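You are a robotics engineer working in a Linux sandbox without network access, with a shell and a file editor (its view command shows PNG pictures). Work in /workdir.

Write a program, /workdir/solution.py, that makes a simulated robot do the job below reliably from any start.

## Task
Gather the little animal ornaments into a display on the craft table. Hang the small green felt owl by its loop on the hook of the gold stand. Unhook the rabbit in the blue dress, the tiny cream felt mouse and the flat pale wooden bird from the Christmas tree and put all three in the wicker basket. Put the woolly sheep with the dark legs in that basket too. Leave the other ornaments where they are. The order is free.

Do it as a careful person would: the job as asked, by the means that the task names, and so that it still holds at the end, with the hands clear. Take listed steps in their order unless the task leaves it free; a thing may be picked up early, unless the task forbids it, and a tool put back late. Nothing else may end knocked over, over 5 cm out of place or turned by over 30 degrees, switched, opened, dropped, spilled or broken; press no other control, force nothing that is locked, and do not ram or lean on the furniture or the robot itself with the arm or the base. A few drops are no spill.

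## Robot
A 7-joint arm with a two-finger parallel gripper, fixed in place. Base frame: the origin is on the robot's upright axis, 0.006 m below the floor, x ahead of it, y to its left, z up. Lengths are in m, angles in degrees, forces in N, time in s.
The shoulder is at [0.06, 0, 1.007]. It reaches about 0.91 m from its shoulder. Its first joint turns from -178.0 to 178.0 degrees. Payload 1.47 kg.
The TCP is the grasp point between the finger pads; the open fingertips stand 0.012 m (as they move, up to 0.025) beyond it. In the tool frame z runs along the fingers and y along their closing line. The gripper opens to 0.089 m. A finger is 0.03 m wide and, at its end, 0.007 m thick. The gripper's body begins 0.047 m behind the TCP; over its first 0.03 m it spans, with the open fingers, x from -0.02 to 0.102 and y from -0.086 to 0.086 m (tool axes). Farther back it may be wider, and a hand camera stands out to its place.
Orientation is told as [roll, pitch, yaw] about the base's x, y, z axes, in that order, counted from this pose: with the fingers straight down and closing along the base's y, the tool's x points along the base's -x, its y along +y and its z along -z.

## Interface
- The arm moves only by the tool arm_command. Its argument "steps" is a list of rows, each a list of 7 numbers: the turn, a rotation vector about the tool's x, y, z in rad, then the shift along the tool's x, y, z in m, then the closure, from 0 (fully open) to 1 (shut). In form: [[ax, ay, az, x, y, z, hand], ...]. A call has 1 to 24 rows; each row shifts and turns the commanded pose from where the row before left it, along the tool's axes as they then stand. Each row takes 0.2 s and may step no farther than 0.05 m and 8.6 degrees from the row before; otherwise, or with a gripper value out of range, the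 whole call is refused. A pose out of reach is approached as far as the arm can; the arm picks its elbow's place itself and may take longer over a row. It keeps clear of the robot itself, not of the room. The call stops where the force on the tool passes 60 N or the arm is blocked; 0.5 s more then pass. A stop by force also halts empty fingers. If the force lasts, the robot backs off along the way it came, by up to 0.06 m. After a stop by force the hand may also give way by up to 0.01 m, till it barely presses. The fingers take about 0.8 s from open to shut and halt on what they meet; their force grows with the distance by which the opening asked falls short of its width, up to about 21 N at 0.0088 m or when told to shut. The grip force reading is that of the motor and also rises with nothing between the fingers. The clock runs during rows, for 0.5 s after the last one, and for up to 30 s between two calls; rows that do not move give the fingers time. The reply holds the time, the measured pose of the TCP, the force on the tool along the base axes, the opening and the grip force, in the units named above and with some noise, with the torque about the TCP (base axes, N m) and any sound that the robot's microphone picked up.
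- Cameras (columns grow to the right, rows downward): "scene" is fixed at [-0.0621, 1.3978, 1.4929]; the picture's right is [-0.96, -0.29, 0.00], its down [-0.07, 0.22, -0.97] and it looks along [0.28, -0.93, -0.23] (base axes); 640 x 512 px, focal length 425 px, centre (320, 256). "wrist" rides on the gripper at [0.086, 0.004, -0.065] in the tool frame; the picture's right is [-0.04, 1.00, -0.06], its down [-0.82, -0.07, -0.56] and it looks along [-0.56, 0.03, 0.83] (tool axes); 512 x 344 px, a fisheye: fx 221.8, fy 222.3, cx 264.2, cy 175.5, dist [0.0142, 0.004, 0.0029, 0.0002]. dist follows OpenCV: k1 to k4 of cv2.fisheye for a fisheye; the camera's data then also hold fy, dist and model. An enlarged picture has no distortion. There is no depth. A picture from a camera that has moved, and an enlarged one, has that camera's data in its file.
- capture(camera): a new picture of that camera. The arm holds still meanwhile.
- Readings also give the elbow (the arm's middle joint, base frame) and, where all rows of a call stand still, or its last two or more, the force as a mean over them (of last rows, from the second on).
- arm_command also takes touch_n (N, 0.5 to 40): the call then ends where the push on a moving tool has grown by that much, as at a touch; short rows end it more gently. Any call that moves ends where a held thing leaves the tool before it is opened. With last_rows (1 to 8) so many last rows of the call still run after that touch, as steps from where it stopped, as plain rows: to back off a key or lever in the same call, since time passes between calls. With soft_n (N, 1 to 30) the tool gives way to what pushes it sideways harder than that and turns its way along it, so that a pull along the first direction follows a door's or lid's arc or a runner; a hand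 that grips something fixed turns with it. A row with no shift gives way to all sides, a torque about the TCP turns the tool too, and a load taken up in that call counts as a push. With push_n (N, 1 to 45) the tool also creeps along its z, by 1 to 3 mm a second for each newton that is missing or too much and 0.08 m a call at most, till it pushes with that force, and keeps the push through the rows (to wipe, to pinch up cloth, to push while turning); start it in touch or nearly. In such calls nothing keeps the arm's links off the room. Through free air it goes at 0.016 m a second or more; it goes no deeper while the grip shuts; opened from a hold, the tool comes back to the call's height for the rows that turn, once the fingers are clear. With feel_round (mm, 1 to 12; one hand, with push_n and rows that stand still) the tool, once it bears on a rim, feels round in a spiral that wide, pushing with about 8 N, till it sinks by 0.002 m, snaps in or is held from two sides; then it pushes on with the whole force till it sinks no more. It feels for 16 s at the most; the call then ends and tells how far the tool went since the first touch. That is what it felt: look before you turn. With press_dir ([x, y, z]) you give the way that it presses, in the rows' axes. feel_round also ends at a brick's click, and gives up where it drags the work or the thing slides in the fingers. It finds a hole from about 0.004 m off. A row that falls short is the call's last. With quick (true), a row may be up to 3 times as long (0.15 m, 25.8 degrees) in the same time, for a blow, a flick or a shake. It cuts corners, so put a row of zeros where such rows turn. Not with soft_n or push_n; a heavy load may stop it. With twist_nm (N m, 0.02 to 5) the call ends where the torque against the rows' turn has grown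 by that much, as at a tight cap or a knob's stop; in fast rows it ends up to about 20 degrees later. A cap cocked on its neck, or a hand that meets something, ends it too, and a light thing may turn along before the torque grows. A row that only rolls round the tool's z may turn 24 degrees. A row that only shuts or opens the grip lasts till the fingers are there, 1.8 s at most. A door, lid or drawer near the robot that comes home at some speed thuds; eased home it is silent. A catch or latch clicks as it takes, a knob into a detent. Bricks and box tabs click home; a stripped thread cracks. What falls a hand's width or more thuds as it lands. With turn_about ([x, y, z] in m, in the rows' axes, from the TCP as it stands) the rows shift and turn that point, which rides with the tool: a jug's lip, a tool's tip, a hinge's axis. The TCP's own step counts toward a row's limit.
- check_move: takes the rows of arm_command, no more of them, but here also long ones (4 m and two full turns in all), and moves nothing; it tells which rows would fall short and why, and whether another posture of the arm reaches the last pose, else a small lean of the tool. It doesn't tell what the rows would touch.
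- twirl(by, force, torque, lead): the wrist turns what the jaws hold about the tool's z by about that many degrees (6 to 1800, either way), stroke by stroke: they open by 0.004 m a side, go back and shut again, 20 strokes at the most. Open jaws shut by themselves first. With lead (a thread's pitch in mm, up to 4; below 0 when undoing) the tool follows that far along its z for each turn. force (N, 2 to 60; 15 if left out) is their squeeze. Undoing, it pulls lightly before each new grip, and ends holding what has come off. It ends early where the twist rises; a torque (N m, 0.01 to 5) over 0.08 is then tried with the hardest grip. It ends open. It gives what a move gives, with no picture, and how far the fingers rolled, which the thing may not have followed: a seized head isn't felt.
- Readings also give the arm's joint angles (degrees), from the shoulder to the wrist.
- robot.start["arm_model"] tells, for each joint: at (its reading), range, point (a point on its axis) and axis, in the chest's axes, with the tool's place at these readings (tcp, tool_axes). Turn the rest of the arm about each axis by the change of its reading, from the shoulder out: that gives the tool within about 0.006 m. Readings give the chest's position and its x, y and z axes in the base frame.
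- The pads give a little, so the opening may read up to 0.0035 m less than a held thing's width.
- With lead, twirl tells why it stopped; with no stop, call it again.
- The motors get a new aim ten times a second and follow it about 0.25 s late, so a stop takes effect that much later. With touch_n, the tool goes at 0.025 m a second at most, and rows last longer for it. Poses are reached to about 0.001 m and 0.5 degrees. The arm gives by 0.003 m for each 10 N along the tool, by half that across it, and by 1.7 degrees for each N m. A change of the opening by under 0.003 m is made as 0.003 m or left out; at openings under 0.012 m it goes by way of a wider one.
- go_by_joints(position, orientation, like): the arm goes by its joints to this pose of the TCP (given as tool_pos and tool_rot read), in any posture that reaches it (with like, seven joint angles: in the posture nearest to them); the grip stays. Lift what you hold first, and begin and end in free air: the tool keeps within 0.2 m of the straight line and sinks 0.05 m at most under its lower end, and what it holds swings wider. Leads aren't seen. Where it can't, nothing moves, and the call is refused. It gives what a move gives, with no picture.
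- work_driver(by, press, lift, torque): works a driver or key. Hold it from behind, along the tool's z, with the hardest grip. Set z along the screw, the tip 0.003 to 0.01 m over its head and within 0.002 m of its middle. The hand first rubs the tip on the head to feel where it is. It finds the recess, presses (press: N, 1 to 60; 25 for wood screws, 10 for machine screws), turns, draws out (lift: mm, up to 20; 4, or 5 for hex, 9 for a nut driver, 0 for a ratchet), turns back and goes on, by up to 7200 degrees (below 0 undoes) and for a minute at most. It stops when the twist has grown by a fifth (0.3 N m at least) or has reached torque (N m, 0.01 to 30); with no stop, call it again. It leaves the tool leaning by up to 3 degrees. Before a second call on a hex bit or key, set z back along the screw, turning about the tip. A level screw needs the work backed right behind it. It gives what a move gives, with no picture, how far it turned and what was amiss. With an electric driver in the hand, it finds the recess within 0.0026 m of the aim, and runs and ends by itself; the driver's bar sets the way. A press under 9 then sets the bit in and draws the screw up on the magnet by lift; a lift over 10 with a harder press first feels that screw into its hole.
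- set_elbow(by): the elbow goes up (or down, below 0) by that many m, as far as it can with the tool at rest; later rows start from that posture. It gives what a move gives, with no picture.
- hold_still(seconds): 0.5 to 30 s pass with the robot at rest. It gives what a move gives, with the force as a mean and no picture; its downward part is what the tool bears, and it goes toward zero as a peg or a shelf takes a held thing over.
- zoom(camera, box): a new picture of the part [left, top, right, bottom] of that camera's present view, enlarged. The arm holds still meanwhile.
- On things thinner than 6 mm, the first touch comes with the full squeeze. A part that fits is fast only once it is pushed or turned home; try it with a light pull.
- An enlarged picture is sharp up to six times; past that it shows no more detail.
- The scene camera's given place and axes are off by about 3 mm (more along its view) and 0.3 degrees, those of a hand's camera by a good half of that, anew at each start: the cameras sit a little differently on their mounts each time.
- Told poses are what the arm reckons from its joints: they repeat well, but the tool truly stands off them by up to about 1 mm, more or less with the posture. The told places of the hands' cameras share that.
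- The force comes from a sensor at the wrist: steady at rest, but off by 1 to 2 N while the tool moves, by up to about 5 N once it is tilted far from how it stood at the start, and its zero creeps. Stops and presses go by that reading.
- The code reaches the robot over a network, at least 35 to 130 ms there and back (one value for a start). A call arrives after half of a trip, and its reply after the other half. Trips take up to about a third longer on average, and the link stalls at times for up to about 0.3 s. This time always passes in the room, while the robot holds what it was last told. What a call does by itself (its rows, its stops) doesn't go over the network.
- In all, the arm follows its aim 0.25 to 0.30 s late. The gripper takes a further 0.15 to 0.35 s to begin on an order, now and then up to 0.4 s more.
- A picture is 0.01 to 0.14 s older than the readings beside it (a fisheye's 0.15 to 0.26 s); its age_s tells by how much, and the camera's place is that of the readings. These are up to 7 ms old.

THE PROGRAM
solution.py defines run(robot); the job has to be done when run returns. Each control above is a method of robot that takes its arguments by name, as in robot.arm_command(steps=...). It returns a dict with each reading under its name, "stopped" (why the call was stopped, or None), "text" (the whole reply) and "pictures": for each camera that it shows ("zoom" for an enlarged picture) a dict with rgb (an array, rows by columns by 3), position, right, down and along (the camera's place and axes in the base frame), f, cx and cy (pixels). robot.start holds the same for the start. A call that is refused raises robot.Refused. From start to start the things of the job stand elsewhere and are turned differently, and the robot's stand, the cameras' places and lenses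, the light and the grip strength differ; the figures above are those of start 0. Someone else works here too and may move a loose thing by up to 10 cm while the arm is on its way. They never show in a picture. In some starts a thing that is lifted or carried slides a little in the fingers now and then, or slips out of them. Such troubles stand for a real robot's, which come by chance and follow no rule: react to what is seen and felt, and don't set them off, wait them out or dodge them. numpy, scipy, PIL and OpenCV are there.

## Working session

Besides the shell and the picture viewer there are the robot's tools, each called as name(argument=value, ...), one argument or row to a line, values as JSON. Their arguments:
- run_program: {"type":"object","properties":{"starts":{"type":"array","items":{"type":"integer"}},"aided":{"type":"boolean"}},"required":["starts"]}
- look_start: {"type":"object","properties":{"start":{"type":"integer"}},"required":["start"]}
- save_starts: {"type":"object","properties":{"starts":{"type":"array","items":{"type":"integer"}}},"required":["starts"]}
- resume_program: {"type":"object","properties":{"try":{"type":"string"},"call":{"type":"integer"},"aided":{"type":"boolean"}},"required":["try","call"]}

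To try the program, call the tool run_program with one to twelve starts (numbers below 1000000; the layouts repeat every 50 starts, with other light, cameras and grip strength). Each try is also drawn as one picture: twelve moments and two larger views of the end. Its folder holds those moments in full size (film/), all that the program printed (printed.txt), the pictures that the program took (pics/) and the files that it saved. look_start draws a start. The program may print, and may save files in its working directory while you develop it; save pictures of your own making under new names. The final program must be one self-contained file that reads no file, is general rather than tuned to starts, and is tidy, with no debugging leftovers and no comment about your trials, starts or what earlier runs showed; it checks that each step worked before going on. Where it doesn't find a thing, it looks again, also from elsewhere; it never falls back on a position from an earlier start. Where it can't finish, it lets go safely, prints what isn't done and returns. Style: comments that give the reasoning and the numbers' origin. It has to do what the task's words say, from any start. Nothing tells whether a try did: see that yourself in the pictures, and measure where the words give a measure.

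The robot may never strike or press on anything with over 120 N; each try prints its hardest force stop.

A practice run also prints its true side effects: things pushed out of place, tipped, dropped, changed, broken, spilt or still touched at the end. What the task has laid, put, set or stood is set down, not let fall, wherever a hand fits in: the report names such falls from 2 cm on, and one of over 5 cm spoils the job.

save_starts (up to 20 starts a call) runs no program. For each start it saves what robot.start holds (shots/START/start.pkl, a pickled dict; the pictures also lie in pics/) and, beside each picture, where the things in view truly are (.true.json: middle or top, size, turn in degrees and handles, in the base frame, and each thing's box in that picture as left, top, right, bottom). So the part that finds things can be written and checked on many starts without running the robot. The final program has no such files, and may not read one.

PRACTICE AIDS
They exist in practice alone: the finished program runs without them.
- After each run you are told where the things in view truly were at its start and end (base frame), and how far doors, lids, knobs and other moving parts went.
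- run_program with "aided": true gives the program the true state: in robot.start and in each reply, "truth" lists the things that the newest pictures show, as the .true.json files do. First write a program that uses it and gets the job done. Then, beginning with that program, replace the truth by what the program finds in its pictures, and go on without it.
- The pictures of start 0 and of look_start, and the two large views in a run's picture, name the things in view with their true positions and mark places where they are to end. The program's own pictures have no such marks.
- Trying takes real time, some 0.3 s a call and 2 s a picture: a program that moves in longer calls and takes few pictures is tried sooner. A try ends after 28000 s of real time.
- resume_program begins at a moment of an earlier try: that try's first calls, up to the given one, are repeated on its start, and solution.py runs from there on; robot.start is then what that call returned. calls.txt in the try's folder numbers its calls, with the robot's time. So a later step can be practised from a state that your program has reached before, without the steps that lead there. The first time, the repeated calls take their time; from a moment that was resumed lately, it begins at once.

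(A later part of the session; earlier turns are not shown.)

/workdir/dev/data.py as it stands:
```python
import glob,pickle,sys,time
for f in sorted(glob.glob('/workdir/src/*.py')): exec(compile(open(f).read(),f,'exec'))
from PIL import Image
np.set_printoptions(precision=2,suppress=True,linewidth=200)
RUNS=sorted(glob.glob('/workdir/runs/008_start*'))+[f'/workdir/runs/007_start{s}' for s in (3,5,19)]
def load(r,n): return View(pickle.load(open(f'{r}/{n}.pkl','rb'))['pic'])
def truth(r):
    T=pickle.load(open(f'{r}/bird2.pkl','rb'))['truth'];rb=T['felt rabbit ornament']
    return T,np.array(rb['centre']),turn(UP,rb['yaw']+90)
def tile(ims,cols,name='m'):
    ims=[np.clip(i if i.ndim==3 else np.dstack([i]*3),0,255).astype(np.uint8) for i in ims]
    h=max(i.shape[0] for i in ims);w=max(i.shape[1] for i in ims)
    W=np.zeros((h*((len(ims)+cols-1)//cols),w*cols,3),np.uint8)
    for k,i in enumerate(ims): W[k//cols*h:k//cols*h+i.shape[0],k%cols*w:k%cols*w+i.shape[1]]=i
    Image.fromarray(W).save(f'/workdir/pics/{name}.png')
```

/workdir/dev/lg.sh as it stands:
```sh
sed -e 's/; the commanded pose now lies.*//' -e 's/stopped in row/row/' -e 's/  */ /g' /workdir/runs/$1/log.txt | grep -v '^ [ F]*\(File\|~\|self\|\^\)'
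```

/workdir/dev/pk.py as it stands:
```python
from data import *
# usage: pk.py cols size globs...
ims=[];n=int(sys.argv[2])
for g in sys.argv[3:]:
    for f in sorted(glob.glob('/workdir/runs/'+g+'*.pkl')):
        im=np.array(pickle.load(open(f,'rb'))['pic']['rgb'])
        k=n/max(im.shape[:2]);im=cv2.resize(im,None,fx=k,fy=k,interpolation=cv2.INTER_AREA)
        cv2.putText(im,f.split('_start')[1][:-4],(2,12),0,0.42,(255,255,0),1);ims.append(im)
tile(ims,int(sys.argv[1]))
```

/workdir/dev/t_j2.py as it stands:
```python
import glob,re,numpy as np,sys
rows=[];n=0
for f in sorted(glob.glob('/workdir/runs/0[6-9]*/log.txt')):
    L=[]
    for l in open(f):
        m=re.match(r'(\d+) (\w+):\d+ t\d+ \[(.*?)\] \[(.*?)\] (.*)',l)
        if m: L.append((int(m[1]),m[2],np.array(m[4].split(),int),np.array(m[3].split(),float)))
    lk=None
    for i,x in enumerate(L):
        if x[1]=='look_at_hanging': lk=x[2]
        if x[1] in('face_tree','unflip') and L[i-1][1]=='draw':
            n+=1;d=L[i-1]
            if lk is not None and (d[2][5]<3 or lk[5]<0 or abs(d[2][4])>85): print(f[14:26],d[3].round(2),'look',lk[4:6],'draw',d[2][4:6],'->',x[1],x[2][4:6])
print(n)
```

run_program(
  starts=[465,515,551,525,520,562,560,553,517,518,519,521],
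)

```text
start 465: the program ran to its end; ended at 536 s after 297 calls; force stops 0; side effects: none; picture: runs/111_start465/film.png
truly, at the start (base frame, m): felt owl ornament middle [0.431, 0.313, 0.765], turned 46.0 degrees; display stand hook top [0.553, 0.463, 1.054], turned -117.0 degrees; wooden bird ornament middle [0.568, -0.226, 1.382], turned -45.0 degrees; wicker basket middle [0.152, 0.501, 0.799], turned 50.0 degrees; felt rabbit ornament middle [0.626, -0.288, 1.581], turned -45.0 degrees; felt mouse ornament middle [0.603, -0.209, 1.509], turned -45.0 degrees; felt sheep ornament middle [0.366, 0.208, 0.764], turned 47.0 degrees; large lace bow middle [0.477, -0.328, 1.118], turned -45.0 degrees; teal paper honeycomb ball middle [0.732, -0.006, 1.294], turned -45.0 degrees; large ribbon bow middle [0.5, -0.407, 1.23], turned -45.0 degrees; pink paper honeycomb drop middle [0.537, -0.4, 1.055], turned -45.0 degrees; knitted skate ornament middle [0.564, -0.456, 1.317], turned -45.0 degrees; mint bauble middle [0.689, -0.169, 1.576], turned -45.0 degrees; bauble middle [0.744, 0.156, 1.035], turned -45.0 degrees; large bead garland middle [0.692, -0.42, 1.214]
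truly, at the end (base frame, m): felt owl ornament middle [0.549, 0.465, 1.014], turned 175.0 degrees; display stand hook top [0.553, 0.463, 1.054], turned -117.0 degrees; wooden bird ornament middle [0.155, 0.469, 0.767], turned -37.0 degrees; wicker basket middle [0.152, 0.501, 0.799], turned 50.0 degrees; felt rabbit ornament middle [0.168, 0.514, 0.794], turned 112.0 degrees; felt mouse ornament middle [0.193, 0.503, 0.771], turned -137.0 degrees; felt sheep ornament middle [0.117, 0.518, 0.772], turned -124.0 degrees
truly, parts that move: green fold-out ornament cover turns from 0 (shut) to 355 (open) degrees: -0 at the start, -0 to -0 on the way, -0 at the end; brown fold-out ornament cover turns from 0 (shut) to 355 (open) degrees: 354.8 at the start, 354.8 to 354.8 on the way, 354.8 at the end
All five animals are in their places.
steadied 1 37

start 515: the program ran to its end; ended at 503 s after 277 calls; force stops 0; side effects: none; picture: runs/111_start515/film.png
truly, at the start (base frame, m): felt owl ornament middle [0.43, 0.312, 0.765], turned 47.0 degrees; display stand hook top [0.553, 0.463, 1.054], turned -117.0 degrees; wooden bird ornament middle [0.568, -0.226, 1.382], turned -45.0 degrees; wicker basket middle [0.152, 0.501, 0.799], turned 50.0 degrees; felt rabbit ornament middle [0.626, -0.288, 1.581], turned -45.0 degrees; felt mouse ornament middle [0.603, -0.209, 1.509], turned -45.0 degrees; felt sheep ornament middle [0.365, 0.208, 0.764], turned 49.0 degrees; large lace bow middle [0.477, -0.328, 1.118], turned -45.0 degrees; teal paper honeycomb ball middle [0.732, -0.006, 1.294], turned -45.0 degrees; large ribbon bow middle [0.5, -0.407, 1.23], turned -45.0 degrees; pink paper honeycomb drop middle [0.537, -0.4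, 1.055], turned -45.0 degrees; knitted skate ornament middle [0.564, -0.456, 1.317], turned -45.0 degrees; mint bauble middle [0.689, -0.169, 1.576], turned -45.0 degrees; bauble middle [0.744, 0.156, 1.035], turned -45.0 degrees; large bead garland middle [0.692, -0.42, 1.214]
truly, at the end (base frame, m): felt owl ornament middle [0.546, 0.467, 1.014], turned 179.0 degrees; display stand hook top [0.553, 0.463, 1.054], turned -117.0 degrees; wooden bird ornament middle [0.139, 0.485, 0.776], turned 0.0 degrees; wicker basket middle [0.152, 0.501, 0.799], turned 50.0 degrees; felt rabbit ornament middle [0.129, 0.48, 0.792], turned -14.0 degrees; felt mouse ornament middle [0.191, 0.5, 0.771], turned -142.0 degrees; felt sheep ornament middle [0.134, 0.533, 0.772], turned -137.0 degrees
truly, parts that move: green fold-out ornament cover turns from 0 (shut) to 355 (open) degrees: -0 at the start, -0 to -0 on the way, -0 at the end; brown fold-out ornament cover turns from 0 (shut) to 355 (open) degrees: 354.8 at the start, 354.8 to 354.8 on the way, 354.8 at the end
All five animals are in their places.
steadied 0

start 551: the program ran to its end; ended at 471 s after 270 calls; force stops 0; side effects: none; picture: runs/111_start551/film.png
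truly, at the start (base frame, m): felt owl ornament middle [0.468, 0.384, 0.77], turned 45.0 degrees; display stand hook top [0.575, 0.567, 1.058], turned -122.0 degrees; wicker basket middle [0.232, 0.564, 0.805], turned -59.0 degrees; felt rabbit ornament middle [0.643, -0.223, 1.586], turned -47.0 degrees; felt mouse ornament middle [0.623, -0.143, 1.514], turned -47.0 degrees; felt sheep ornament middle [0.4, 0.282, 0.769], turned 47.0 degrees; large lace bow middle [0.492, -0.258, 1.123], turned -47.0 degrees; large ribbon bow middle [0.512, -0.338, 1.235], turned -47.0 degrees; pink paper honeycomb drop middle [0.55, -0.332, 1.06], turned -47.0 degrees; teal paper honeycomb ball middle [0.758, 0.054, 1.299], turned -47.0 degrees
truly, at the end (base frame, m): felt owl ornament middle [0.567, 0.572, 1.019], turned -180.0 degrees; display stand hook top [0.575, 0.567, 1.058], turned -123.0 degrees; wooden bird ornament middle [0.201, 0.655, 0.772], turned -39.0 degrees; wicker basket middle [0.232, 0.564, 0.805], turned -59.0 degrees; felt rabbit ornament middle [0.227, 0.546, 0.78], turned 22.0 degrees; felt mouse ornament middle [0.279, 0.547, 0.777], turned 91.0 degrees; felt sheep ornament middle [0.261, 0.589, 0.777], turned 121.0 degrees
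truly, parts that move: green fold-out ornament cover turns from 0 (shut) to 355 (open) degrees: -0 at the start, -0 to -0 on the way, -0 at the end; brown fold-out ornament cover turns from 0 (shut) to 355 (open) degrees: 354.8 at the start, 354.8 to 354.8 on the way, 354.8 at the end
All five animals are in their places.
steadied 0

start 525: the program ran to its end; ended at 458 s after 268 calls; force stops 0; side effects: none; picture: runs/111_start525/film.png
truly, at the start (base frame, m): felt owl ornament middle [0.368, 0.422, 0.783], turned 45.0 degrees; display stand hook top [0.484, 0.604, 1.072], turned -121.0 degrees; wicker basket middle [0.033, 0.644, 0.818], turned -44.0 degrees; felt rabbit ornament middle [0.56, -0.179, 1.6], turned -46.0 degrees; felt mouse ornament middle [0.538, -0.1, 1.528], turned -45.0 degrees; felt sheep ornament middle [0.302, 0.317, 0.783], turned 47.0 degrees; large lace bow middle [0.411, -0.219, 1.137], turned -46.0 degrees; large ribbon bow middle [0.433, -0.298, 1.249], turned -46.0 degrees; teal paper honeycomb ball middle [0.667, 0.101, 1.313], turned -46.0 degrees; pink paper honeycomb drop middle [0.471, -0.291, 1.074], turned -46.0 degrees
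truly, at the end (base frame, m): felt owl ornament middle [0.479, 0.607, 1.033], turned 172.0 degrees; display stand hook top [0.484, 0.604, 1.072], turned -121.0 degrees; wooden bird ornament middle [0.062, 0.574, 0.786], turned 109.0 degrees; wicker basket middle [0.033, 0.644, 0.818], turned -44.0 degrees; felt rabbit ornament middle [0.029, 0.655, 0.815], turned -107.0 degrees; felt mouse ornament middle [0.035, 0.687, 0.791], turned 130.0 degrees; felt sheep ornament middle [0.049, 0.653, 0.79], turned -51.0 degrees
truly, parts that move: brown fold-out ornament cover turns from 0 (shut) to 355 (open) degrees: 354.8 at the start, 354.8 to 354.8 on the way, 354.8 at the end; green fold-out ornament cover turns from 0 (shut) to 355 (open) degrees: -0 at the start, -0 to -0 on the way, -0 at the end
All five animals are in their places.
steadied 0

start 520: the program ran to its end; ended at 503 s after 281 calls; force stops 0; side effects: none; picture: runs/111_start520/film.png
truly, at the start (base frame, m): felt owl ornament middle [0.422, 0.374, 0.764], turned 42.0 degrees; display stand hook top [0.535, 0.528, 1.053], turned -126.0 degrees; wooden bird ornament middle [0.521, -0.173, 1.382], turned -49.0 degrees; wicker basket middle [0.214, 0.467, 0.798], turned 127.0 degrees; felt rabbit ornament middle [0.575, -0.239, 1.581], turned -49.0 degrees; felt mouse ornament middle [0.558, -0.159, 1.509], turned -49.0 degrees; felt sheep ornament middle [0.35, 0.273, 0.763], turned 43.0 degrees; large lace bow middle [0.423, -0.269, 1.117], turned -49.0 degrees; large ribbon bow middle [0.44, -0.349, 1.23], turned -49.0 degrees; teal paper honeycomb ball middle [0.7, 0.034, 1.294], turned -49.0 degrees; pink paper honeycomb drop middle [0.479, -0.345,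 1.055], turned -49.0 degrees; knitted skate ornament middle [0.501, -0.402, 1.316], turned -49.0 degrees
truly, at the end (base frame, m): felt owl ornament middle [0.525, 0.536, 1.014], turned 166.0 degrees; display stand hook top [0.535, 0.528, 1.053], turned -126.0 degrees; wooden bird ornament middle [0.171, 0.532, 0.79], turned -79.0 degrees; wicker basket middle [0.214, 0.467, 0.798], turned 127.0 degrees; felt rabbit ornament middle [0.225, 0.452, 0.788], turned 69.0 degrees; felt mouse ornament middle [0.206, 0.433, 0.771], turned -77.0 degrees; felt sheep ornament middle [0.248, 0.481, 0.771], turned 113.0 degrees
truly, parts that move: green fold-out ornament cover turns from 0 (shut) to 355 (open) degrees: -0 at the start, -0 to -0 on the way, -0 at the end; brown fold-out ornament cover turns from 0 (shut) to 355 (open) degrees: 354.8 at the start, 354.8 to 354.8 on the way, 354.8 at the end
All five animals are in their places.
steadied 1 29

start 562: the program ran to its end; ended at 481 s after 269 calls; force stops 0; side effects: none; picture: runs/111_start562/film.png
truly, at the start (base frame, m): felt owl ornament middle [0.507, 0.413, 0.775], turned 41.0 degrees; display stand hook top [0.63, 0.553, 1.064], turned -129.0 degrees; wicker basket middle [0.245, 0.644, 0.809], turned -39.0 degrees; felt rabbit ornament middle [0.634, -0.205, 1.592], turned -52.0 degrees; felt mouse ornament middle [0.621, -0.124, 1.52], turned -52.0 degrees; felt sheep ornament middle [0.423, 0.313, 0.774], turned 48.0 degrees; large lace bow middle [0.481, -0.228, 1.128], turned -52.0 degrees; large ribbon bow middle [0.495, -0.309, 1.241], turned -52.0 degrees; pink paper honeycomb drop middle [0.533, -0.306, 1.066], turned -52.0 degrees; knitted skate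 ornament middle [0.553, -0.364, 1.327], turned -52.0 degrees
truly, at the end (base frame, m): felt owl ornament middle [0.624, 0.559, 1.025], turned 175.0 degrees; display stand hook top [0.63, 0.553, 1.064], turned -128.0 degrees; wooden bird ornament middle [0.33, 0.626, 0.778], turned 152.0 degrees; wicker basket middle [0.247, 0.647, 0.809], turned -39.0 degrees; felt rabbit ornament middle [0.237, 0.665, 0.789], turned -150.0 degrees; felt mouse ornament middle [0.252, 0.673, 0.782], turned 141.0 degrees; felt sheep ornament middle [0.282, 0.666, 0.782], turned 148.0 degrees
truly, parts that move: green fold-out ornament cover turns from 0 (shut) to 355 (open) degrees: -0 at the start, -0 to -0 on the way, -0 at the end; right table drawer slides from 0 (shut) to 320 (open) mm: 0 at the start, 0 to 0 on the way, 0 at the end; brown fold-out ornament cover turns from 0 (shut) to 355 (open) degrees: 354.8 at the start, 354.8 to 354.8 on the way, 354.8 at the end
All five animals are in their places.
steadied 0

start 560: the program ran to its end; ended at 489 s after 278 calls; force stops 0; side effects: none; picture: runs/111_start560/film.png
truly, at the start (base frame, m): felt owl ornament middle [0.407, 0.583, 0.78], turned 51.0 degrees; display stand hook top [0.491, 0.744, 1.069], turned -114.0 degrees; wooden bird ornament middle [0.592, 0.059, 1.398], turned -40.0 degrees; wicker basket middle [0.181, 0.68, 0.816], turned -14.0 degrees; felt rabbit ornament middle [0.656, 0.003, 1.597], turned -40.0 degrees; felt mouse ornament middle [0.626, 0.079, 1.525], turned -40.0 degrees; felt sheep ornament middle [0.352, 0.473, 0.779], turned 52.0 degrees; large lace bow middle [0.511, -0.051, 1.133], turned -40.0 degrees; large ribbon bow middle [0.54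, -0.128, 1.246], turned -40.0 degrees; pink paper honeycomb drop middle [0.577, -0.117, 1.071], turned -40.0 degrees; knitted skate ornament middle [0.608, -0.17, 1.332], turned -40.0 degrees; white paper honeycomb drop middle [0.569, -0.229, 1.056], turned -40.0 degrees; large bead garland middle [0.733, -0.123, 1.23]
truly, at the end (base frame, m): felt owl ornament middle [0.481, 0.748, 1.03], turned -173.0 degrees; display stand hook top [0.491, 0.744, 1.069], turned -114.0 degrees; wooden bird ornament middle [0.17, 0.719, 0.802], turned 110.0 degrees; wicker basket middle [0.181, 0.68, 0.816], turned -14.0 degrees; felt rabbit ornament middle [0.195, 0.674, 0.799], turned 42.0 degrees; felt mouse ornament middle [0.174, 0.709, 0.788], turned 126.0 degrees; felt sheep ornament middle [0.201, 0.72, 0.787], turned -160.0 degrees
truly, parts that move: right table drawer slides from 0 (shut) to 320 (open) mm: 0 at the start, 0 to 0 on the way, 0 at the end; green fold-out ornament cover turns from 0 (shut) to 355 (open) degrees: -0 at the start, -0 to -0 on the way, -0 at the end
All five animals are in their places.
steadied 0

start 553: the program ran to its end; ended at 525 s after 304 calls; force stops 0; side effects: none; picture: runs/111_start553/film.png
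truly, at the start (base frame, m): felt owl ornament middle [0.521, 0.016, 0.772], turned 6.0 degrees; display stand hook top [0.719, 0.054, 1.061], turned -158.0 degrees; wooden bird ornament middle [0.265, -0.476, 1.39], turned -87.0 degrees; wicker basket middle [0.461, 0.336, 0.807], turned -65.0 degrees; felt rabbit ornament middle [0.268, -0.561, 1.589], turned -87.0 degrees; felt mouse ornament middle [0.303, -0.487, 1.517], turned -87.0 degrees; felt sheep ornament middle [0.399, -0.017, 0.771], turned 11.0 degrees
truly, at the end (base frame, m): felt owl ornament middle [0.716, 0.063, 1.022], turned 139.0 degrees; display stand hook top [0.719, 0.054, 1.061], turned -159.0 degrees; wooden bird ornament middle [0.525, 0.285, 0.775], turned 133.0 degrees; wicker basket middle [0.468, 0.338, 0.807], turned -65.0 degrees; felt rabbit ornament middle [0.466, 0.355, 0.795], turned -126.0 degrees; felt mouse ornament middle [0.484, 0.363, 0.779], turned 109.0 degrees; felt sheep ornament middle [0.508, 0.34, 0.779], turned 123.0 degrees
truly, parts that move: green fold-out ornament cover turns from 0 (shut) to 355 (open) degrees: -0 at the start, -0 to -0 on the way, -0 at the end; brown fold-out ornament cover turns from 0 (shut) to 355 (open) degrees: 354.8 at the start, 354.8 to 354.8 on the way, 354.8 at the end
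The sheep: it slipped from the fingers.
The sheep: it was not seen in the basket.
All five animals are in their places.
steadied 0

start 517: the program ran to its end; ended at 462 s after 265 calls; force stops 0; side effects: none; picture: runs/111_start517/film.png
truly, at the start (base frame, m): felt owl ornament middle [0.561, 0.003, 0.778], turned 2.0 degrees; display stand hook top [0.765, 0.052, 1.067], turned -163.0 degrees; wooden bird ornament middle [0.27, -0.47, 1.396], turned -91.0 degrees; wicker basket middle [0.503, 0.251, 0.812], turned -85.0 degrees; felt rabbit ornament middle [0.266, -0.555, 1.595], turned -91.0 degrees; felt mouse ornament middle [0.307, -0.484, 1.523], turned -91.0 degrees; felt sheep ornament middle [0.44, -0.023, 0.777], turned 3.0 degrees
truly, at the end (base frame, m): felt owl ornament middle [0.762, 0.061, 1.028], turned 134.0 degrees; display stand hook top [0.765, 0.052, 1.067], turned -163.0 degrees; wooden bird ornament middle [0.49, 0.339, 0.805], turned -17.0 degrees; wicker basket middle [0.507, 0.254, 0.812], turned -86.0 degrees; felt rabbit ornament middle [0.501, 0.227, 0.802], turned 31.0 degrees; felt mouse ornament middle [0.535, 0.221, 0.785], turned 72.0 degrees; felt sheep ornament middle [0.542, 0.257, 0.785], turned 99.0 degrees
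truly, parts that move: green fold-out ornament cover turns from 0 (shut) to 355 (open) degrees: -0 at the start, -0 to -0 on the way, -0 at the end
All five animals are in their places.
steadied 0

start 518: the program ran to its end; ended at 472 s after 263 calls; force stops 0; side effects: none; picture: runs/111_start518/film.png
truly, at the start (base frame, m): felt owl ornament middle [0.398, 0.331, 0.772], turned 43.0 degrees; display stand hook top [0.553, 0.486, 1.061], turned -148.0 degrees; wicker basket middle [0.216, 0.457, 0.808], turned -32.0 degrees; felt rabbit ornament middle [0.555, -0.281, 1.589], turned -49.0 degrees; felt mouse ornament middle [0.537, -0.2, 1.517], turned -49.0 degrees; felt sheep ornament middle [0.32, 0.226, 0.771], turned 53.0 degrees; large lace bow middle [0.403, -0.311, 1.125], turned -49.0 degrees; teal paper honeycomb ball middle [0.678, -0.007, 1.302], turned -49.0 degrees; large ribbon bow middle [0.421, -0.392, 1.238], turned -49.0 degrees; pink paper honeycomb drop middle [0.459, -0.387, 1.063], turned -49.0 degrees
truly, at the end (base frame, m): felt owl ornament middle [0.548, 0.496, 1.022], turned 157.0 degrees; display stand hook top [0.554, 0.486, 1.061], turned -148.0 degrees; wooden bird ornament middle [0.265, 0.38, 0.775], turned 151.0 degrees; wicker basket middle [0.215, 0.456, 0.808], turned -32.0 degrees; felt rabbit ornament middle [0.194, 0.461, 0.792], turned -79.0 degrees; felt mouse ornament middle [0.219, 0.492, 0.78], turned 146.0 degrees; felt sheep ornament middle [0.247, 0.481, 0.779], turned 158.0 degrees
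truly, parts that move: green fold-out ornament cover turns from 0 (shut) to 355 (open) degrees: -0 at the start, -0 to -0 on the way, -0 at the end
All five animals are in their places.
steadied 0

start 519: the program ran to its end; ended at 471 s after 266 calls; force stops 0; side effects: none; picture: runs/111_start519/film.png
truly, at the start (base frame, m): felt owl ornament middle [0.333, 0.38, 0.778], turned 47.0 degrees; display stand hook top [0.444, 0.563, 1.067], turned -120.0 degrees; wooden bird ornament middle [0.476, -0.156, 1.396], turned -45.0 degrees; wicker basket middle [0.019, 0.642, 0.812], turned 55.0 degrees; felt rabbit ornament middle [0.535, -0.218, 1.595], turned -45.0 degrees; felt mouse ornament middle [0.512, -0.139, 1.522], turned -45.0 degrees; felt sheep ornament middle [0.27, 0.276, 0.777], turned 49.0 degrees; large lace bow middle [0.386, -0.259, 1.131], turned -45.0 degrees; teal paper honeycomb ball middle [0.638, 0.065, 1.308], turned -45.0 degrees; large ribbon bow middle [0.41, -0.338, 1.244], turned -45.0 degrees; pink paper honeycomb drop middle [0.447, -0.33, 1.069], turned -45.0 degrees; bauble middle [0.648, 0.227, 1.048], turned -45.0 degrees
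truly, at the end (base frame, m): felt owl ornament middle [0.435, 0.568, 1.028], turned -177.0 degrees; display stand hook top [0.444, 0.563, 1.067], turned -120.0 degrees; wooden bird ornament middle [0.002, 0.568, 0.781], turned 78.0 degrees; wicker basket middle [0.019, 0.645, 0.812], turned 55.0 degrees; felt rabbit ornament middle [0.035, 0.653, 0.814], turned 164.0 degrees; felt mouse ornament middle [-0.028, 0.637, 0.785], turned 41.0 degrees; felt sheep ornament middle [0.023, 0.659, 0.785], turned 55.0 degrees
truly, parts that move: green fold-out ornament cover turns from 0 (shut) to 355 (open) degrees: -0 at the start, -0 to -0 on the way, -0 at the end; brown fold-out ornament cover turns from 0 (shut) to 355 (open) degrees: 354.8 at the start, 354.8 to 354.8 on the way, 354.8 at the end
All five animals are in their places.
steadied 0

start 521: the program ran to its end; ended at 473 s after 271 calls; force stops 0; side effects: none; picture: runs/111_start521/film.png
truly, at the start (base frame, m): felt owl ornament middle [0.397, 0.402, 0.768], turned 46.0 degrees; display stand hook top [0.509, 0.559, 1.057], turned -150.0 degrees; wicker basket middle [0.181, 0.522, 0.802], turned -69.0 degrees; felt rabbit ornament middle [0.602, -0.196, 1.584], turned -44.0 degrees; felt mouse ornament middle [0.578, -0.117, 1.512], turned -44.0 degrees; felt sheep ornament middle [0.334, 0.296, 0.767], turned 48.0 degrees; large lace bow middle [0.453, -0.238, 1.121], turned -44.0 degrees; large ribbon bow middle [0.477, -0.317, 1.234], turned -44.0 degrees; teal paper honeycomb ball middle [0.703, 0.087, 1.297], turned -44.0 degrees; pink paper honeycomb drop middle [0.515, -0.309, 1.058], turned -44.0 degrees; knitted skate ornament middle [0.542, -0.365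, 1.32], turned -44.0 degrees
truly, at the end (base frame, m): felt owl ornament middle [0.505, 0.567, 1.018], turned 146.0 degrees; display stand hook top [0.509, 0.559, 1.057], turned -150.0 degrees; wooden bird ornament middle [0.148, 0.516, 0.771], turned -113.0 degrees; wicker basket middle [0.181, 0.523, 0.802], turned -69.0 degrees; felt rabbit ornament middle [0.183, 0.503, 0.799], turned 50.0 degrees; felt mouse ornament middle [0.217, 0.499, 0.775], turned 74.0 degrees; felt sheep ornament middle [0.178, 0.554, 0.775], turned -60.0 degrees
truly, parts that move: green fold-out ornament cover turns from 0 (shut) to 355 (open) degrees: -0 at the start, -0 to -0 on the way, -0 at the end; brown fold-out ornament cover turns from 0 (shut) to 355 (open) degrees: 354.8 at the start, 354.8 to 354.8 on the way, 354.8 at the end
All five animals are in their places.
steadied 0
```

```bash
cd /workdir; for r in runs/111_*; do r=$(basename $r); sh dev/lg.sh $r | grep -v FIT | grep -B1 -A1 "unflip" | cut -c1-90 | sed "s/^/$r /"; done; grep -H "leant\|robot's body\|hardest\|thud" runs/111*/log.txt | sed 's/  */ /g' | cut -c1-200; sed -i "s#runs/0\[6-9\]\*/log.txt'#runs/'+sys.argv[1]+'*/log.txt'#" dev/t_j2.py; python3 dev/t_j2.py 111
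```

```text
111_start465 123 look_at_hanging:1535 t226 [ 0.426 -0.256 1.292] [ 12 -47 -52 127 -115 -15 80] [ 1.4 -0
111_start465 125 unflip:844 t227 [ 0.385 -0.227 1.38 ] [ -17 -35 -32 111 -121 -37 105] [ 1.7 -0.1 0.9] 
111_start465 126 unflip:849 t229 [ 0.289 -0.444 1.444] [ -20 -34 -31 110 -120 19 107] [ 0.9 -0.2 0.2] 0
111_start465 127 face_tree:1232 t232 [ 0.342 -0.126 1.511] [ 10 -58 -10 116 -50 38 34] [ 1.6 -0.3 1. ] 
111_start465 --
111_start465 148 draw:1598 t260 [ 0.47 -0.221 1.377] [ -3 -38 -27 126 -72 -2 56] [ 1.7 -0.5 1. ] 0.0048
111_start465 149 unflip:844 t261 [ 0.426 -0.198 1.381] [ 0 -50 -25 132 -68 8 49] [ 1.2 -0.3 0.9] 0.0048
111_start465 150 face_tree:1232 t263 [ 0.333 -0.147 1.51 ] [ 8 -58 -11 116 -52 39 35] [ 1.3 -0.2 1.1] 0
111_start515 123 look_at_hanging:1535 t228 [ 0.427 -0.258 1.288] [ 14 -48 -53 127 -116 -15 80] [ 0.5 0.
111_start515 125 unflip:844 t230 [ 0.385 -0.23 1.381] [ -16 -34 -34 110 -122 -37 106] [ 0. -0.1 0.1] 0.
111_start515 126 unflip:849 t232 [ 0.291 -0.446 1.448] [ -18 -34 -33 109 -122 19 108] [-0.2 0.2 -0.2] 0
111_start515 127 face_tree:1232 t235 [ 0.344 -0.125 1.509] [ 10 -58 -10 116 -50 38 34] [ 0.3 0.7 -0.2] 
111_start515 --
111_start515 148 draw:1598 t264 [ 0.472 -0.219 1.377] [ -4 -37 -26 126 -72 -2 56] [ 0.2 0.2 -0.3] 0.004
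111_start515 149 unflip:844 t266 [ 0.428 -0.196 1.38 ] [ 1 -50 -25 132 -70 7 51] [ 0.2 0.2 -0.1] 0.0048
111_start515 150 face_tree:1232 t267 [ 0.333 -0.146 1.51 ] [ 8 -58 -11 116 -53 39 35] [ 0.4 0.3 -0.5] 0
111_start551 120 look_at_hanging:1535 t214 [ 0.451 -0.215 1.293] [ -7 -30 -42 130 -89 -36 64] [ 0.3 -0.
111_start551 122 unflip:844 t215 [ 0.407 -0.191 1.379] [ -20 -32 -30 112 -112 -42 99] [ 0.4 -0.6 0.2] 0
111_start551 123 unflip:849 t218 [ 0.319 -0.442 1.42 ] [ -21 -31 -30 111 -112 19 99] [ 0.5 -1.4 -0.3] 0
111_start551 124 face_tree:1232 t220 [ 0.358 -0.09 1.51 ] [ 16 -57 -10 116 -49 37 34] [ 0.4 -0.8 0.1] 0
111_start560 122 look_at_hanging:1535 t227 [ 0.496 -0.044 1.3 ] [ 45 -59 -49 142 -58 -3 17] [ 0.2 0.1 -
111_start560 124 unflip:844 t229 [ 0.446 -0.039 1.381] [ 48 -68 -36 135 -50 16 15] [ 0.1 0.5 -0.2] 0.08
111_start560 125 face_tree:1232 t230 [0.368 0.035 1.51 ] [ 35 -57 -9 117 -44 34 30] [-0.1 0. -0.3] 0.08
111_start562 120 look_at_hanging:1535 t224 [ 0.452 -0.187 1.301] [-22 -27 -28 129 -88 -44 69] [-0.8 -0.
111_start562 122 unflip:844 t225 [ 0.407 -0.166 1.38 ] [ -29 -31 -23 114 -107 -48 98] [-0.8 -0.5 -0.6] 
111_start562 123 unflip:849 t227 [ 0.311 -0.435 1.418] [ -26 -32 -25 114 -108 22 97] [-1. -0.6 -0.3] 0.
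111_start562 124 face_tree:1232 t230 [ 0.36 -0.077 1.509] [ 17 -58 -10 117 -48 37 32] [-0.7 -0.6 -0.4] 
runs/111_start515/log.txt:220 lay_in_basket:1468 t400 [0.15 0.497 0.821] [ 57 20 24 119 -12 43 38] [ 0.8 -0.1 -0.1] 0.0204 0.0 heard: thud
runs/111_start562/log.txt:211 lay_in_basket:1468 t378 [0.245 0.649 0.818] [ 83 51 -14 67 13 64 108] [ 0.1 -0.8 0. ] 0.0206 0.9 heard: thud
111_start465 [ 0.47 -0.22  1.38] look [-115  -15] draw [-72  -2] -> unflip [-68   8]
111_start515 [ 0.47 -0.22  1.38] look [-116  -15] draw [-72  -2] -> unflip [-70   7]
111_start517 [ 0.2  -0.4   1.39] look [-85  19] draw [-90  31] -> face_tree [-69  52]
111_start551 [ 0.49 -0.15  1.38] look [-89 -36] draw [-78   4] -> face_tree [-48  37]
111_start553 [ 0.19 -0.41  1.38] look [-85  20] draw [-89  27] -> face_tree [-69  52]
111_start560 [0.49 0.05 1.39] look [-58  -3] draw [-67  21] -> face_tree [-41  33]
111_start562 [ 0.49 -0.12  1.39] look [-88 -44] draw [-73  11] -> face_tree [-47  36]
36
```

```bash
cd /workdir; cat runs/097_start514/printed.txt | cut -c1-120; sh dev/lg.sh 097_start514 | awk '/PRINT/{p++} p>=1 && p<2' | grep "FIT\|PRINT" | cut -c1-170 | head -40; ls runs/097_start514 | grep look_at_animal | tr '\n' ' '
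```

```text
error [0.014]
The owl: it slipped from the fingers.
The owl: the fingers did not meet the table where it was seen.
The owl: the fingers did not meet the table where it was seen.
The owl: the fingers did not meet the table where it was seen.
caught True dz course 0 sank -0
The owl: it was not seen on the hook after letting go.
The owl: the owl was not seen on the table.
The owl: the owl was not seen on the table.
False
PRINT The owl: it slipped from the fingers.
 FIT Lying basket/4 likeness=0.67 middle=[0.533 0.298 0.844] yaw=101.44 origin=[0.533 0.298 0.844]
 FIT Lying basket/4 likeness=0.5 middle=[0.549 0.306 0.838] yaw=260.05 origin=[0.549 0.306 0.838]
 FIT Lying foot/4 likeness=0.83 middle=[ 0.779 -0.017 0.773] yaw=93.69 origin=[ 0.779 -0.017 0.773]
 FIT Lying foot/4 likeness=0.75 middle=[ 0.8 -0.024 0.754] yaw=203.2 origin=[ 0.8 -0.024 0.754]
 FIT Stand score=0.97 foot=[ 0.791 -0.022 0.755] yaw=73.52 out=[0.284 0.959 0. ] tip=[0.812 0.049 1.061] bend=[0.81 0.041 1.053]
 FIT Lying owl/4 likeness=0.71 middle=[0.483 0.031 0.778] yaw=140.56 origin=[0.463 0.048 0.778]
 FIT Lying owl/4 likeness=0.66 middle=[0.449 0.003 0.773] yaw=361.87 origin=[0.474 0.004 0.773]
 FIT Lying owl/2 likeness=0.75 middle=[0.486 0.029 0.772] yaw=140.3 origin=[0.466 0.046 0.772]
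 FIT Lying owl/2 likeness=0.65 middle=[0.452 0.002 0.771] yaw=366.48 origin=[0.477 0.005 0.771]
 FIT Lying fit:sheep/2 likeness=0.48 middle=[0.484 0.034 0.773] yaw=248.04 origin=[0.474 0.017 0.773]
 FIT Lying fit:owl/2 likeness=0.75 middle=[0.486 0.029 0.773] yaw=140.26 origin=[0.466 0.045 0.773]
 FIT Loop lying_loop knot=[0.467 0.046 0.771] seen=[0.779 0.464]
 FIT Loop lying_loop knot=[0.507 0.019 0.774] seen=[0.163 0.168]
 FIT Lying fit:owl/1 likeness=0.76 middle=[0.483 0.028 0.773] yaw=140.88 origin=[0.463 0.044 0.773]
027_look_at_animal_w.pkl 029_look_at_animal_w.pkl 072_look_at_animal_w.pkl 074_look_at_animal_w.pkl 103_look_at_animal_w.pkl 105_look_at_animal_w.pkl 134_look_at_animal_w.pkl 136_look_at_animal_w.pkl 163_look_at_animal_w.pkl 165_look_at_animal_w.pkl 175_look_at_animal_w.pkl 177_look_at_animal_w.pkl 244_look_at_animal_w.pkl 246_look_at_animal_w.pkl 248_look_at_animal_w.pkl 250_look_at_animal_w.pkl 252_look_at_animal_w.pkl 254_look_at_animal_w.pkl 266_look_at_animal_w.pkl 268_look_at_animal_w.pkl 270_look_at_animal_w.pkl 272_look_at_animal_w.pkl 274_look_at_animal_w.pkl 276_look_at_animal_w.pkl 297_look_at_animal_w.pkl 299_look_at_animal_w.pkl 301_look_at_animal_w.pkl 303_look_at_animal_w.pkl 305_look_at_animal_w.pkl 307_look_at_animal_w.pkl 319_look_at_animal_w.pkl 321_look_at_animal_w.pkl 323_look_at_animal_w.pkl 325_look_at_animal_w.pkl 327_look_at_animal_w.pkl 329_look_at_animal_w.pkl 
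```

```bash
cd /workdir; cat src/c_table.py
```

```text
# ----------------------------------------------------------------------------
# Seeing the things on the table
# ----------------------------------------------------------------------------


class TableView(View):
    """A picture of the table, with its tones told against those of the wood."""

    def __init__(self, picture):
        super().__init__(picture)
        # The table top is by far the largest bright, warm surface in view. Warmth is capped, or the
        # gold foot would outshine it; the lowest rows show the hand.
        red, _, blue = np.moveaxis(blur(self.rgb, 2), -1, 0)
        warmth = np.minimum(1.3 * red - blue, 0.55 * red)
        warmth[-len(warmth) // 5:] = 0
        tones = self.tones()
        coarseness = np.log(blur(np.abs(tones[..., 0] - blur(tones[..., 0], 1.2)), 2) + 0.002)
        tones = np.dstack([tones, coarseness])
        tones -= np.median(tones[warmth > 0.7 * np.percentile(warmth, 95)], 0)
        self.gold = tones[..., 2]
        # A tint is brightness, redness, yellowness and coarseness, scaled to a like spread on bare wood.
        self.tint = tones * np.float32([0.2, 1, 1, 0.08])
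        self.wood = np.abs(blur(self.tint[..., :3], 1)).max(2) < 0.07


def table_places(height, spacing):
    """A level grid over what the arm reaches ahead of it and to its sides."""
    places = grid(np.arange(-0.25, 1.05, spacing), np.arange(-1, 1, spacing), [height])
    return places[np.abs(np.linalg.norm(places[:, :2], axis=1) - 0.66) < 0.39]


def table_height(views):
    """The height at which the wood's grain and outline agree between the views."""
    details = []
    for view in views:
        bright = cv2.erode(np.uint8(view.tint[..., 0] > -0.07), np.ones((7, 7)))
        detail = (blur(view.tint, 0.7) - blur(view.tint, 3)) * [3, 1, 1, 0]
        details.append(np.clip(detail, -0.02, 0.02) * (bright * (blur(view.wood, 15) > 0.4))[..., None])

    def agreement(height):
        seen = np.array([v.sample(d, table_places(height, 4 * MM)) for v, d in zip(views, details)])
        return (seen.sum(0)**2).sum() / ((seen**2).sum() + 1e-9)

    rough = max(np.arange(0.6, 0.95, 8 * MM), key=agreement)
    return float(max(rough + MM * np.arange(-8, 9), key=agreement))


class Pattern:
    """How a thing looks from above: patches of tint, with a margin of bare wood around them.

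    Each patch is (x, y, half length, half width) in mm and a tint. `height` is that of its widest
    outline over the table; `squareness` is 2 for ellipses and more for rounded boxes.
    """

    def __init__(self, patches, height, spacing, squareness=2):
        self.height = height
        self.hue = np.multiply(patches[0][1], [0, 1, 1, 1])  # what is left of its main tint in any shade
        self.radius = MM * min(patches[0][0][2:])
        steps = spacing * np.arange(-40, 41)
        points = grid(steps, steps, [0]) @ turn(UP, 17)  # askew, so no row runs along an edge
        tints, used = np.zeros((len(points), 4)), np.zeros(len(points), bool)
        for patch, tint in patches:
            offsets, halves = points[:, :2] - MM * np.array(patch[:2]), MM * np.array(patch[2:])
            tints[np.linalg.norm(offsets / halves, squareness, axis=1) < 1] = tint
            used |= np.linalg.norm(offsets / (halves + 3 * spacing), squareness, axis=1) < 1
        self.points, self.inside = points[used], tints[used].any(1)
        self.middle, self.length = self.points[self.inside].mean(0), np.ptp(self.points[self.inside], axis=0).max()
        sides = (unit(self.points - self.middle + 1e-9) @ heading(np.arange(0.0, 360, 20)).T > 0.9)
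        sides[self.inside] = False
        self.sides = np.float32(sides / sides.sum(0))  # weights that average the margin sector by sector
        # Tints far outside the pattern's own belong to the floor or the tree, and must not dominate.
        slack = 0.3 * np.ptp(tints, axis=0)
        self.lowest, self.highest = np.float32([tints.min(0) - slack, tints.max(0) + slack])
        self.slopes = np.float32(np.linalg.qr(self.points + UP)[0])
        self.tints = self.evened(np.float32(tints[used]))

    def evened(self, tints):
        """Tints without their mean and without any steady slope, such as the edge of a shadow gives."""
        return tints - self.slopes @ (self.slopes.T @ tints)

    def spill(self, tints):
        """How far the hue goes on past the outline on its worst side: about 1 on the tip of a larger thing."""
        hue = tints @ np.float32(self.hue)
        sides = hue @ self.sides
        wood = np.median(sides, 1)
        return (sides.max(1) - wood) / np.maximum(hue[:, self.inside].mean(1) - wood, 1e-6)

    def likeness(self, views, positions, rotations):
        """Correlation with the pictures, 1 at best; contrasts as faint as the grain count little."""
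        points, values = placed(self.points, positions, rotations), []
        for view in views:
            tints = view.sample(view.tint, points)
            seen = self.evened(np.clip(tints, self.lowest, self.highest))
            spread = np.sqrt(((seen**2).mean((1, 2)) + 0.015**2) * (self.tints**2).mean())
            # Wicker and gold share their hue with the floor beyond the table's edge.
            doubt = 0.4 * ramp(self.spill(tints), 0.8, 1.2) if self.hue[2] < 0 else 0
            values.append((seen * self.tints).mean((1, 2)) / spread * (1 - doubt))
        # The two best views count: the hand or the basket may hide a thing from the others.
        return np.sort(values, 0)[-2:].mean(0)


# Tints as measured against the wood. The animals lie with the knot at the origin and the loop along x.
GREEN_FELT, WING = (0.06, -0.13, -0.02, 0), (0.05, -0.07, -0.04, 0)
WOOL, DARK_FELT = (0.08, -0.10, -0.08, 0), (-0.07, 0, -0.15, 0)
CREAM, BLUE_FELT = (0.04, -0.09, -0.13, 0), (0.04, -0.2, -0.26, 0)
WICKER, GOLD = (-0.03, 0, 0.09, 0.09), (0, -0.05, 0.25, 0)
PATTERNS = {
    "owl": Pattern([((-33, 0, 17.5, 12), GREEN_FELT), ((-11.5, 0, 11, 13.7), GREEN_FELT),
                    ((-31, 13.5, 13, 3), WING), ((-31, -13.5, 13, 3), WING)], 15 * MM, 2.5 * MM),
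    "sheep": Pattern([((-17, 4, 16, 23), WOOL), ((-13, 25, 5, 5), WOOL), ((-11, -21, 6, 9), DARK_FELT),
                      ((-41, -6, 9, 3.5), DARK_FELT), ((-41, 16, 9, 3.5), DARK_FELT)], 15 * MM, 3 * MM),
    "mouse": Pattern([((-25, 0, 12, 7), CREAM), ((-5, 0, 7, 5.5), CREAM)], 10 * MM, 2 * MM),
    "bird": Pattern([((-20, 0, 10, 22), CREAM), ((-10, -2, 8, 10), CREAM), ((-25, -19, 5, 8), CREAM),
                     ((-17, 22, 4, 8), CREAM)], 4 * MM, 2.5 * MM),
    "rabbit": Pattern([((-84, 0, 25, 21), BLUE_FELT), ((-62, 0, 19, 16), BLUE_FELT), ((-33, 0, 10, 11), CREAM),
                       ((-12, 0, 12, 7), CREAM), ((-119, 0, 10, 9), CREAM)], 20 * MM, 4 * MM),
    "basket": Pattern([((0, 0, 134, 97), WICKER)], 88 * MM, 9 * MM, squareness=7),
    "foot": Pattern([((0, 0, 58, 58), GOLD)], 6 * MM, 6 * MM),
}


class Lying(NamedTuple):
    likeness: float
    middle: np.ndarray
    yaw: float
    origin: np.ndarray


def fit_lying(views, kind, middle):
    """A thing near a guess at its middle, fitted both ways round: the likelier way first."""
    pattern = PATTERNS[kind]

    def pose(rows):
        # The last parameter's sign tells which side is up.
        R = turn(UP, rows[:, 3]) @ turn(X, 180 * (rows[:, 4] < 0))
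        return rows[:, :3] - R @ pattern.middle, R

    def score(rows):
        return pattern.likeness(views, *pose(rows))

    # Only several views can tell the height.
    reach, rise = 0.12 * pattern.length, 4 * MM if len(views) > 1 else 0
    rows = np.append(middle, [0, 0]) + grid([0], [0], [0], np.arange(0, 360, 20), [-1, 1])
    rough, _ = climb(score, rows, [reach, reach, rise, 10, 0], rounds=4, samples=150)
    fits = []
    for yaw in rough[3], rough[3] + 180:
        sides = [climb(score, [*rough[:3], yaw, side], [reach / 2, reach / 2, rise, 5, 0], rounds=5, samples=50)
                 for side in (-1, 1)]
        best, likeness = max(sides, key=lambda side: side[1])
        fits.append(Lying(likeness, best[:3], best[3], pose(best[None])[0][0]))
    return sorted(fits, key=lambda fit: -fit.likeness)


def lying_candidates(views, kind, table, near=None):
    """The likeliest things of a kind on the table, or within a shove of a place on it; best first."""
    pattern = PATTERNS[kind]
    places = table_places(table + pattern.height, max(5 * MM, pattern.radius / 6))
    if near is not None:
        places = places[np.linalg.norm(level(places - near), axis=1) < 0.14]
    ring = pattern.radius * heading(np.arange(0.0, 360, 30))
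    inner, outer = places[:, None] + 0.6 * ring[::3], places[:, None] + ring * (1.3 + 0.02 / pattern.radius)
    # A cheap first sieve: the right hue in the middle, and wood rather than that hue around it.
    merits = []
    for view in views:
        hue = np.clip(view.tint @ pattern.hue / (pattern.hue @ pattern.hue), 0, 0.8)
        merits.append((view.sample(hue, inner).mean(1) - view.sample(hue, outer).mean(1))
                      * np.sqrt(view.sample(view.wood, outer).mean(1)))
    chosen = best_apart(places, np.sort(merits, 0)[-2:].mean(0), 0.03 + pattern.radius, 6 if near is None else 3)
    fits = [fit_lying(views, kind, places[i])[0] for i in chosen]
    return sorted(fits, key=lambda fit: -fit.likeness)


# The stand's 6 mm rod from its upturned tip down to the middle of its foot, with the hook along x.
ROD = MM * np.array([(74.5, 0, 306), (65.5, 0, 298), (-11, 0, 298), (-41, 0, 287), (-48, 0, 183),
                     (-35, 0, 70), (0, 0, 15)])
ROD_THICKNESS = 6 * MM


def rod_score(views, feet, yaws):
    """The share of the stand's upper half that shows as a line yellower than what lies behind it."""
    points, directions = along_polyline(ROD[:5], 6 * MM)
    R = turn(UP, yaws)
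    points, directions = placed(points, feet, R), placed(directions, 0 * feet, R)
    return np.mean([np.tanh(line_contrast(v, v.gold, points, directions, 0.7 * ROD_THICKNESS) / 0.15)
                    .clip(0).mean(1) for v in views], 0)


class Stand:
    """The gold stand, fitted near a guess at its foot."""

    def __init__(self, views, foot):
        def score(rows):
            return rod_score(views, rows[:, :3], rows[:, 3])

        steps = MM * np.arange(-16, 17, 4)
        rows = np.append(foot, 0) + grid(steps, steps, steps[3:-3], np.arange(0, 360, 5))
        best, self.score = climb(score, rows[np.argsort(-score(rows))[:8]], [3 * MM] * 3 + [3])
        self.foot, self.yaw = best[:3], best[3]
        self.out = heading(self.yaw)
        self.tip, self.bend = self.foot + ROD[:2] @ turn(UP, self.yaw).T

    def offset_in(self, view):
        """Where an enlarged view shows the stand, against where it was measured; and how clearly.

        The whole outline is matched, ends and all: seen along its hook, the stand is one straight line.
        """
        width = view.pixels(ROD_THICKNESS, self.tip)
        corners = view.project(self.foot + ROD @ turn(UP, self.yaw).T)
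        rod = cv2.polylines(np.zeros_like(view.gold), [np.int32(corners)], False, 1, round(width))
        gold = ramp(view.gold - np.median(view.gold), 0.1, 0.4)
        rod, gold = (blur(image, 0.2 * width) - blur(image, width) for image in (rod, gold))
        # The search goes three times as far as the fixed camera's usual error. The outline's top is never cut off.
        margin = round(4 * width)
        match = cv2.matchTemplate(np.pad(gold, ((margin, 0), (0, 0))), rod[:-margin, margin:-margin],
                                  cv2.TM_CCORR_NORMED)
        _, clarity, _, corner = cv2.minMaxLoc(match)
        return view.axes[:, :2] @ np.subtract(corner, margin) * ROD_THICKNESS / width, clarity

    def refined(self, view, offset):
        """That offset by the tip's bright end face, if it shows: the outline's height may be 9 mm off."""
        steps = MM * np.arange(-12, 12.1, 0.5)
        offsets = offset + grid(steps / 2, steps, [0]) @ view.axes.T
        ring = ROD_THICKNESS / 2 * heading(np.arange(0.0, 360, 20)) @ view.axes.T
        inside, outside = (view.sample(view.tones()[..., 0], self.tip + offsets[:, None] + size * ring)
                           for size in (0.66, 1.4))
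        # The face is brighter than nearly all around it by 13 % or more, chance spots by a third of that.
        contrast = np.percentile(inside.min(1, keepdims=True) - outside, 20, axis=1)
        return offsets[np.argmax(contrast)] if contrast.max() > 0.13 else offset
```

```bash
cd /workdir/dev; python3 pk.py 3 400 '097_start514/2[34][6-9]_*' '097_start514/24[024]_*'; sh lg.sh 097_start514 | awk '$1==242{p=1} $1==256{p=0} p' | grep "FIT" | cut -c1-110
```

```text
(no output)
```

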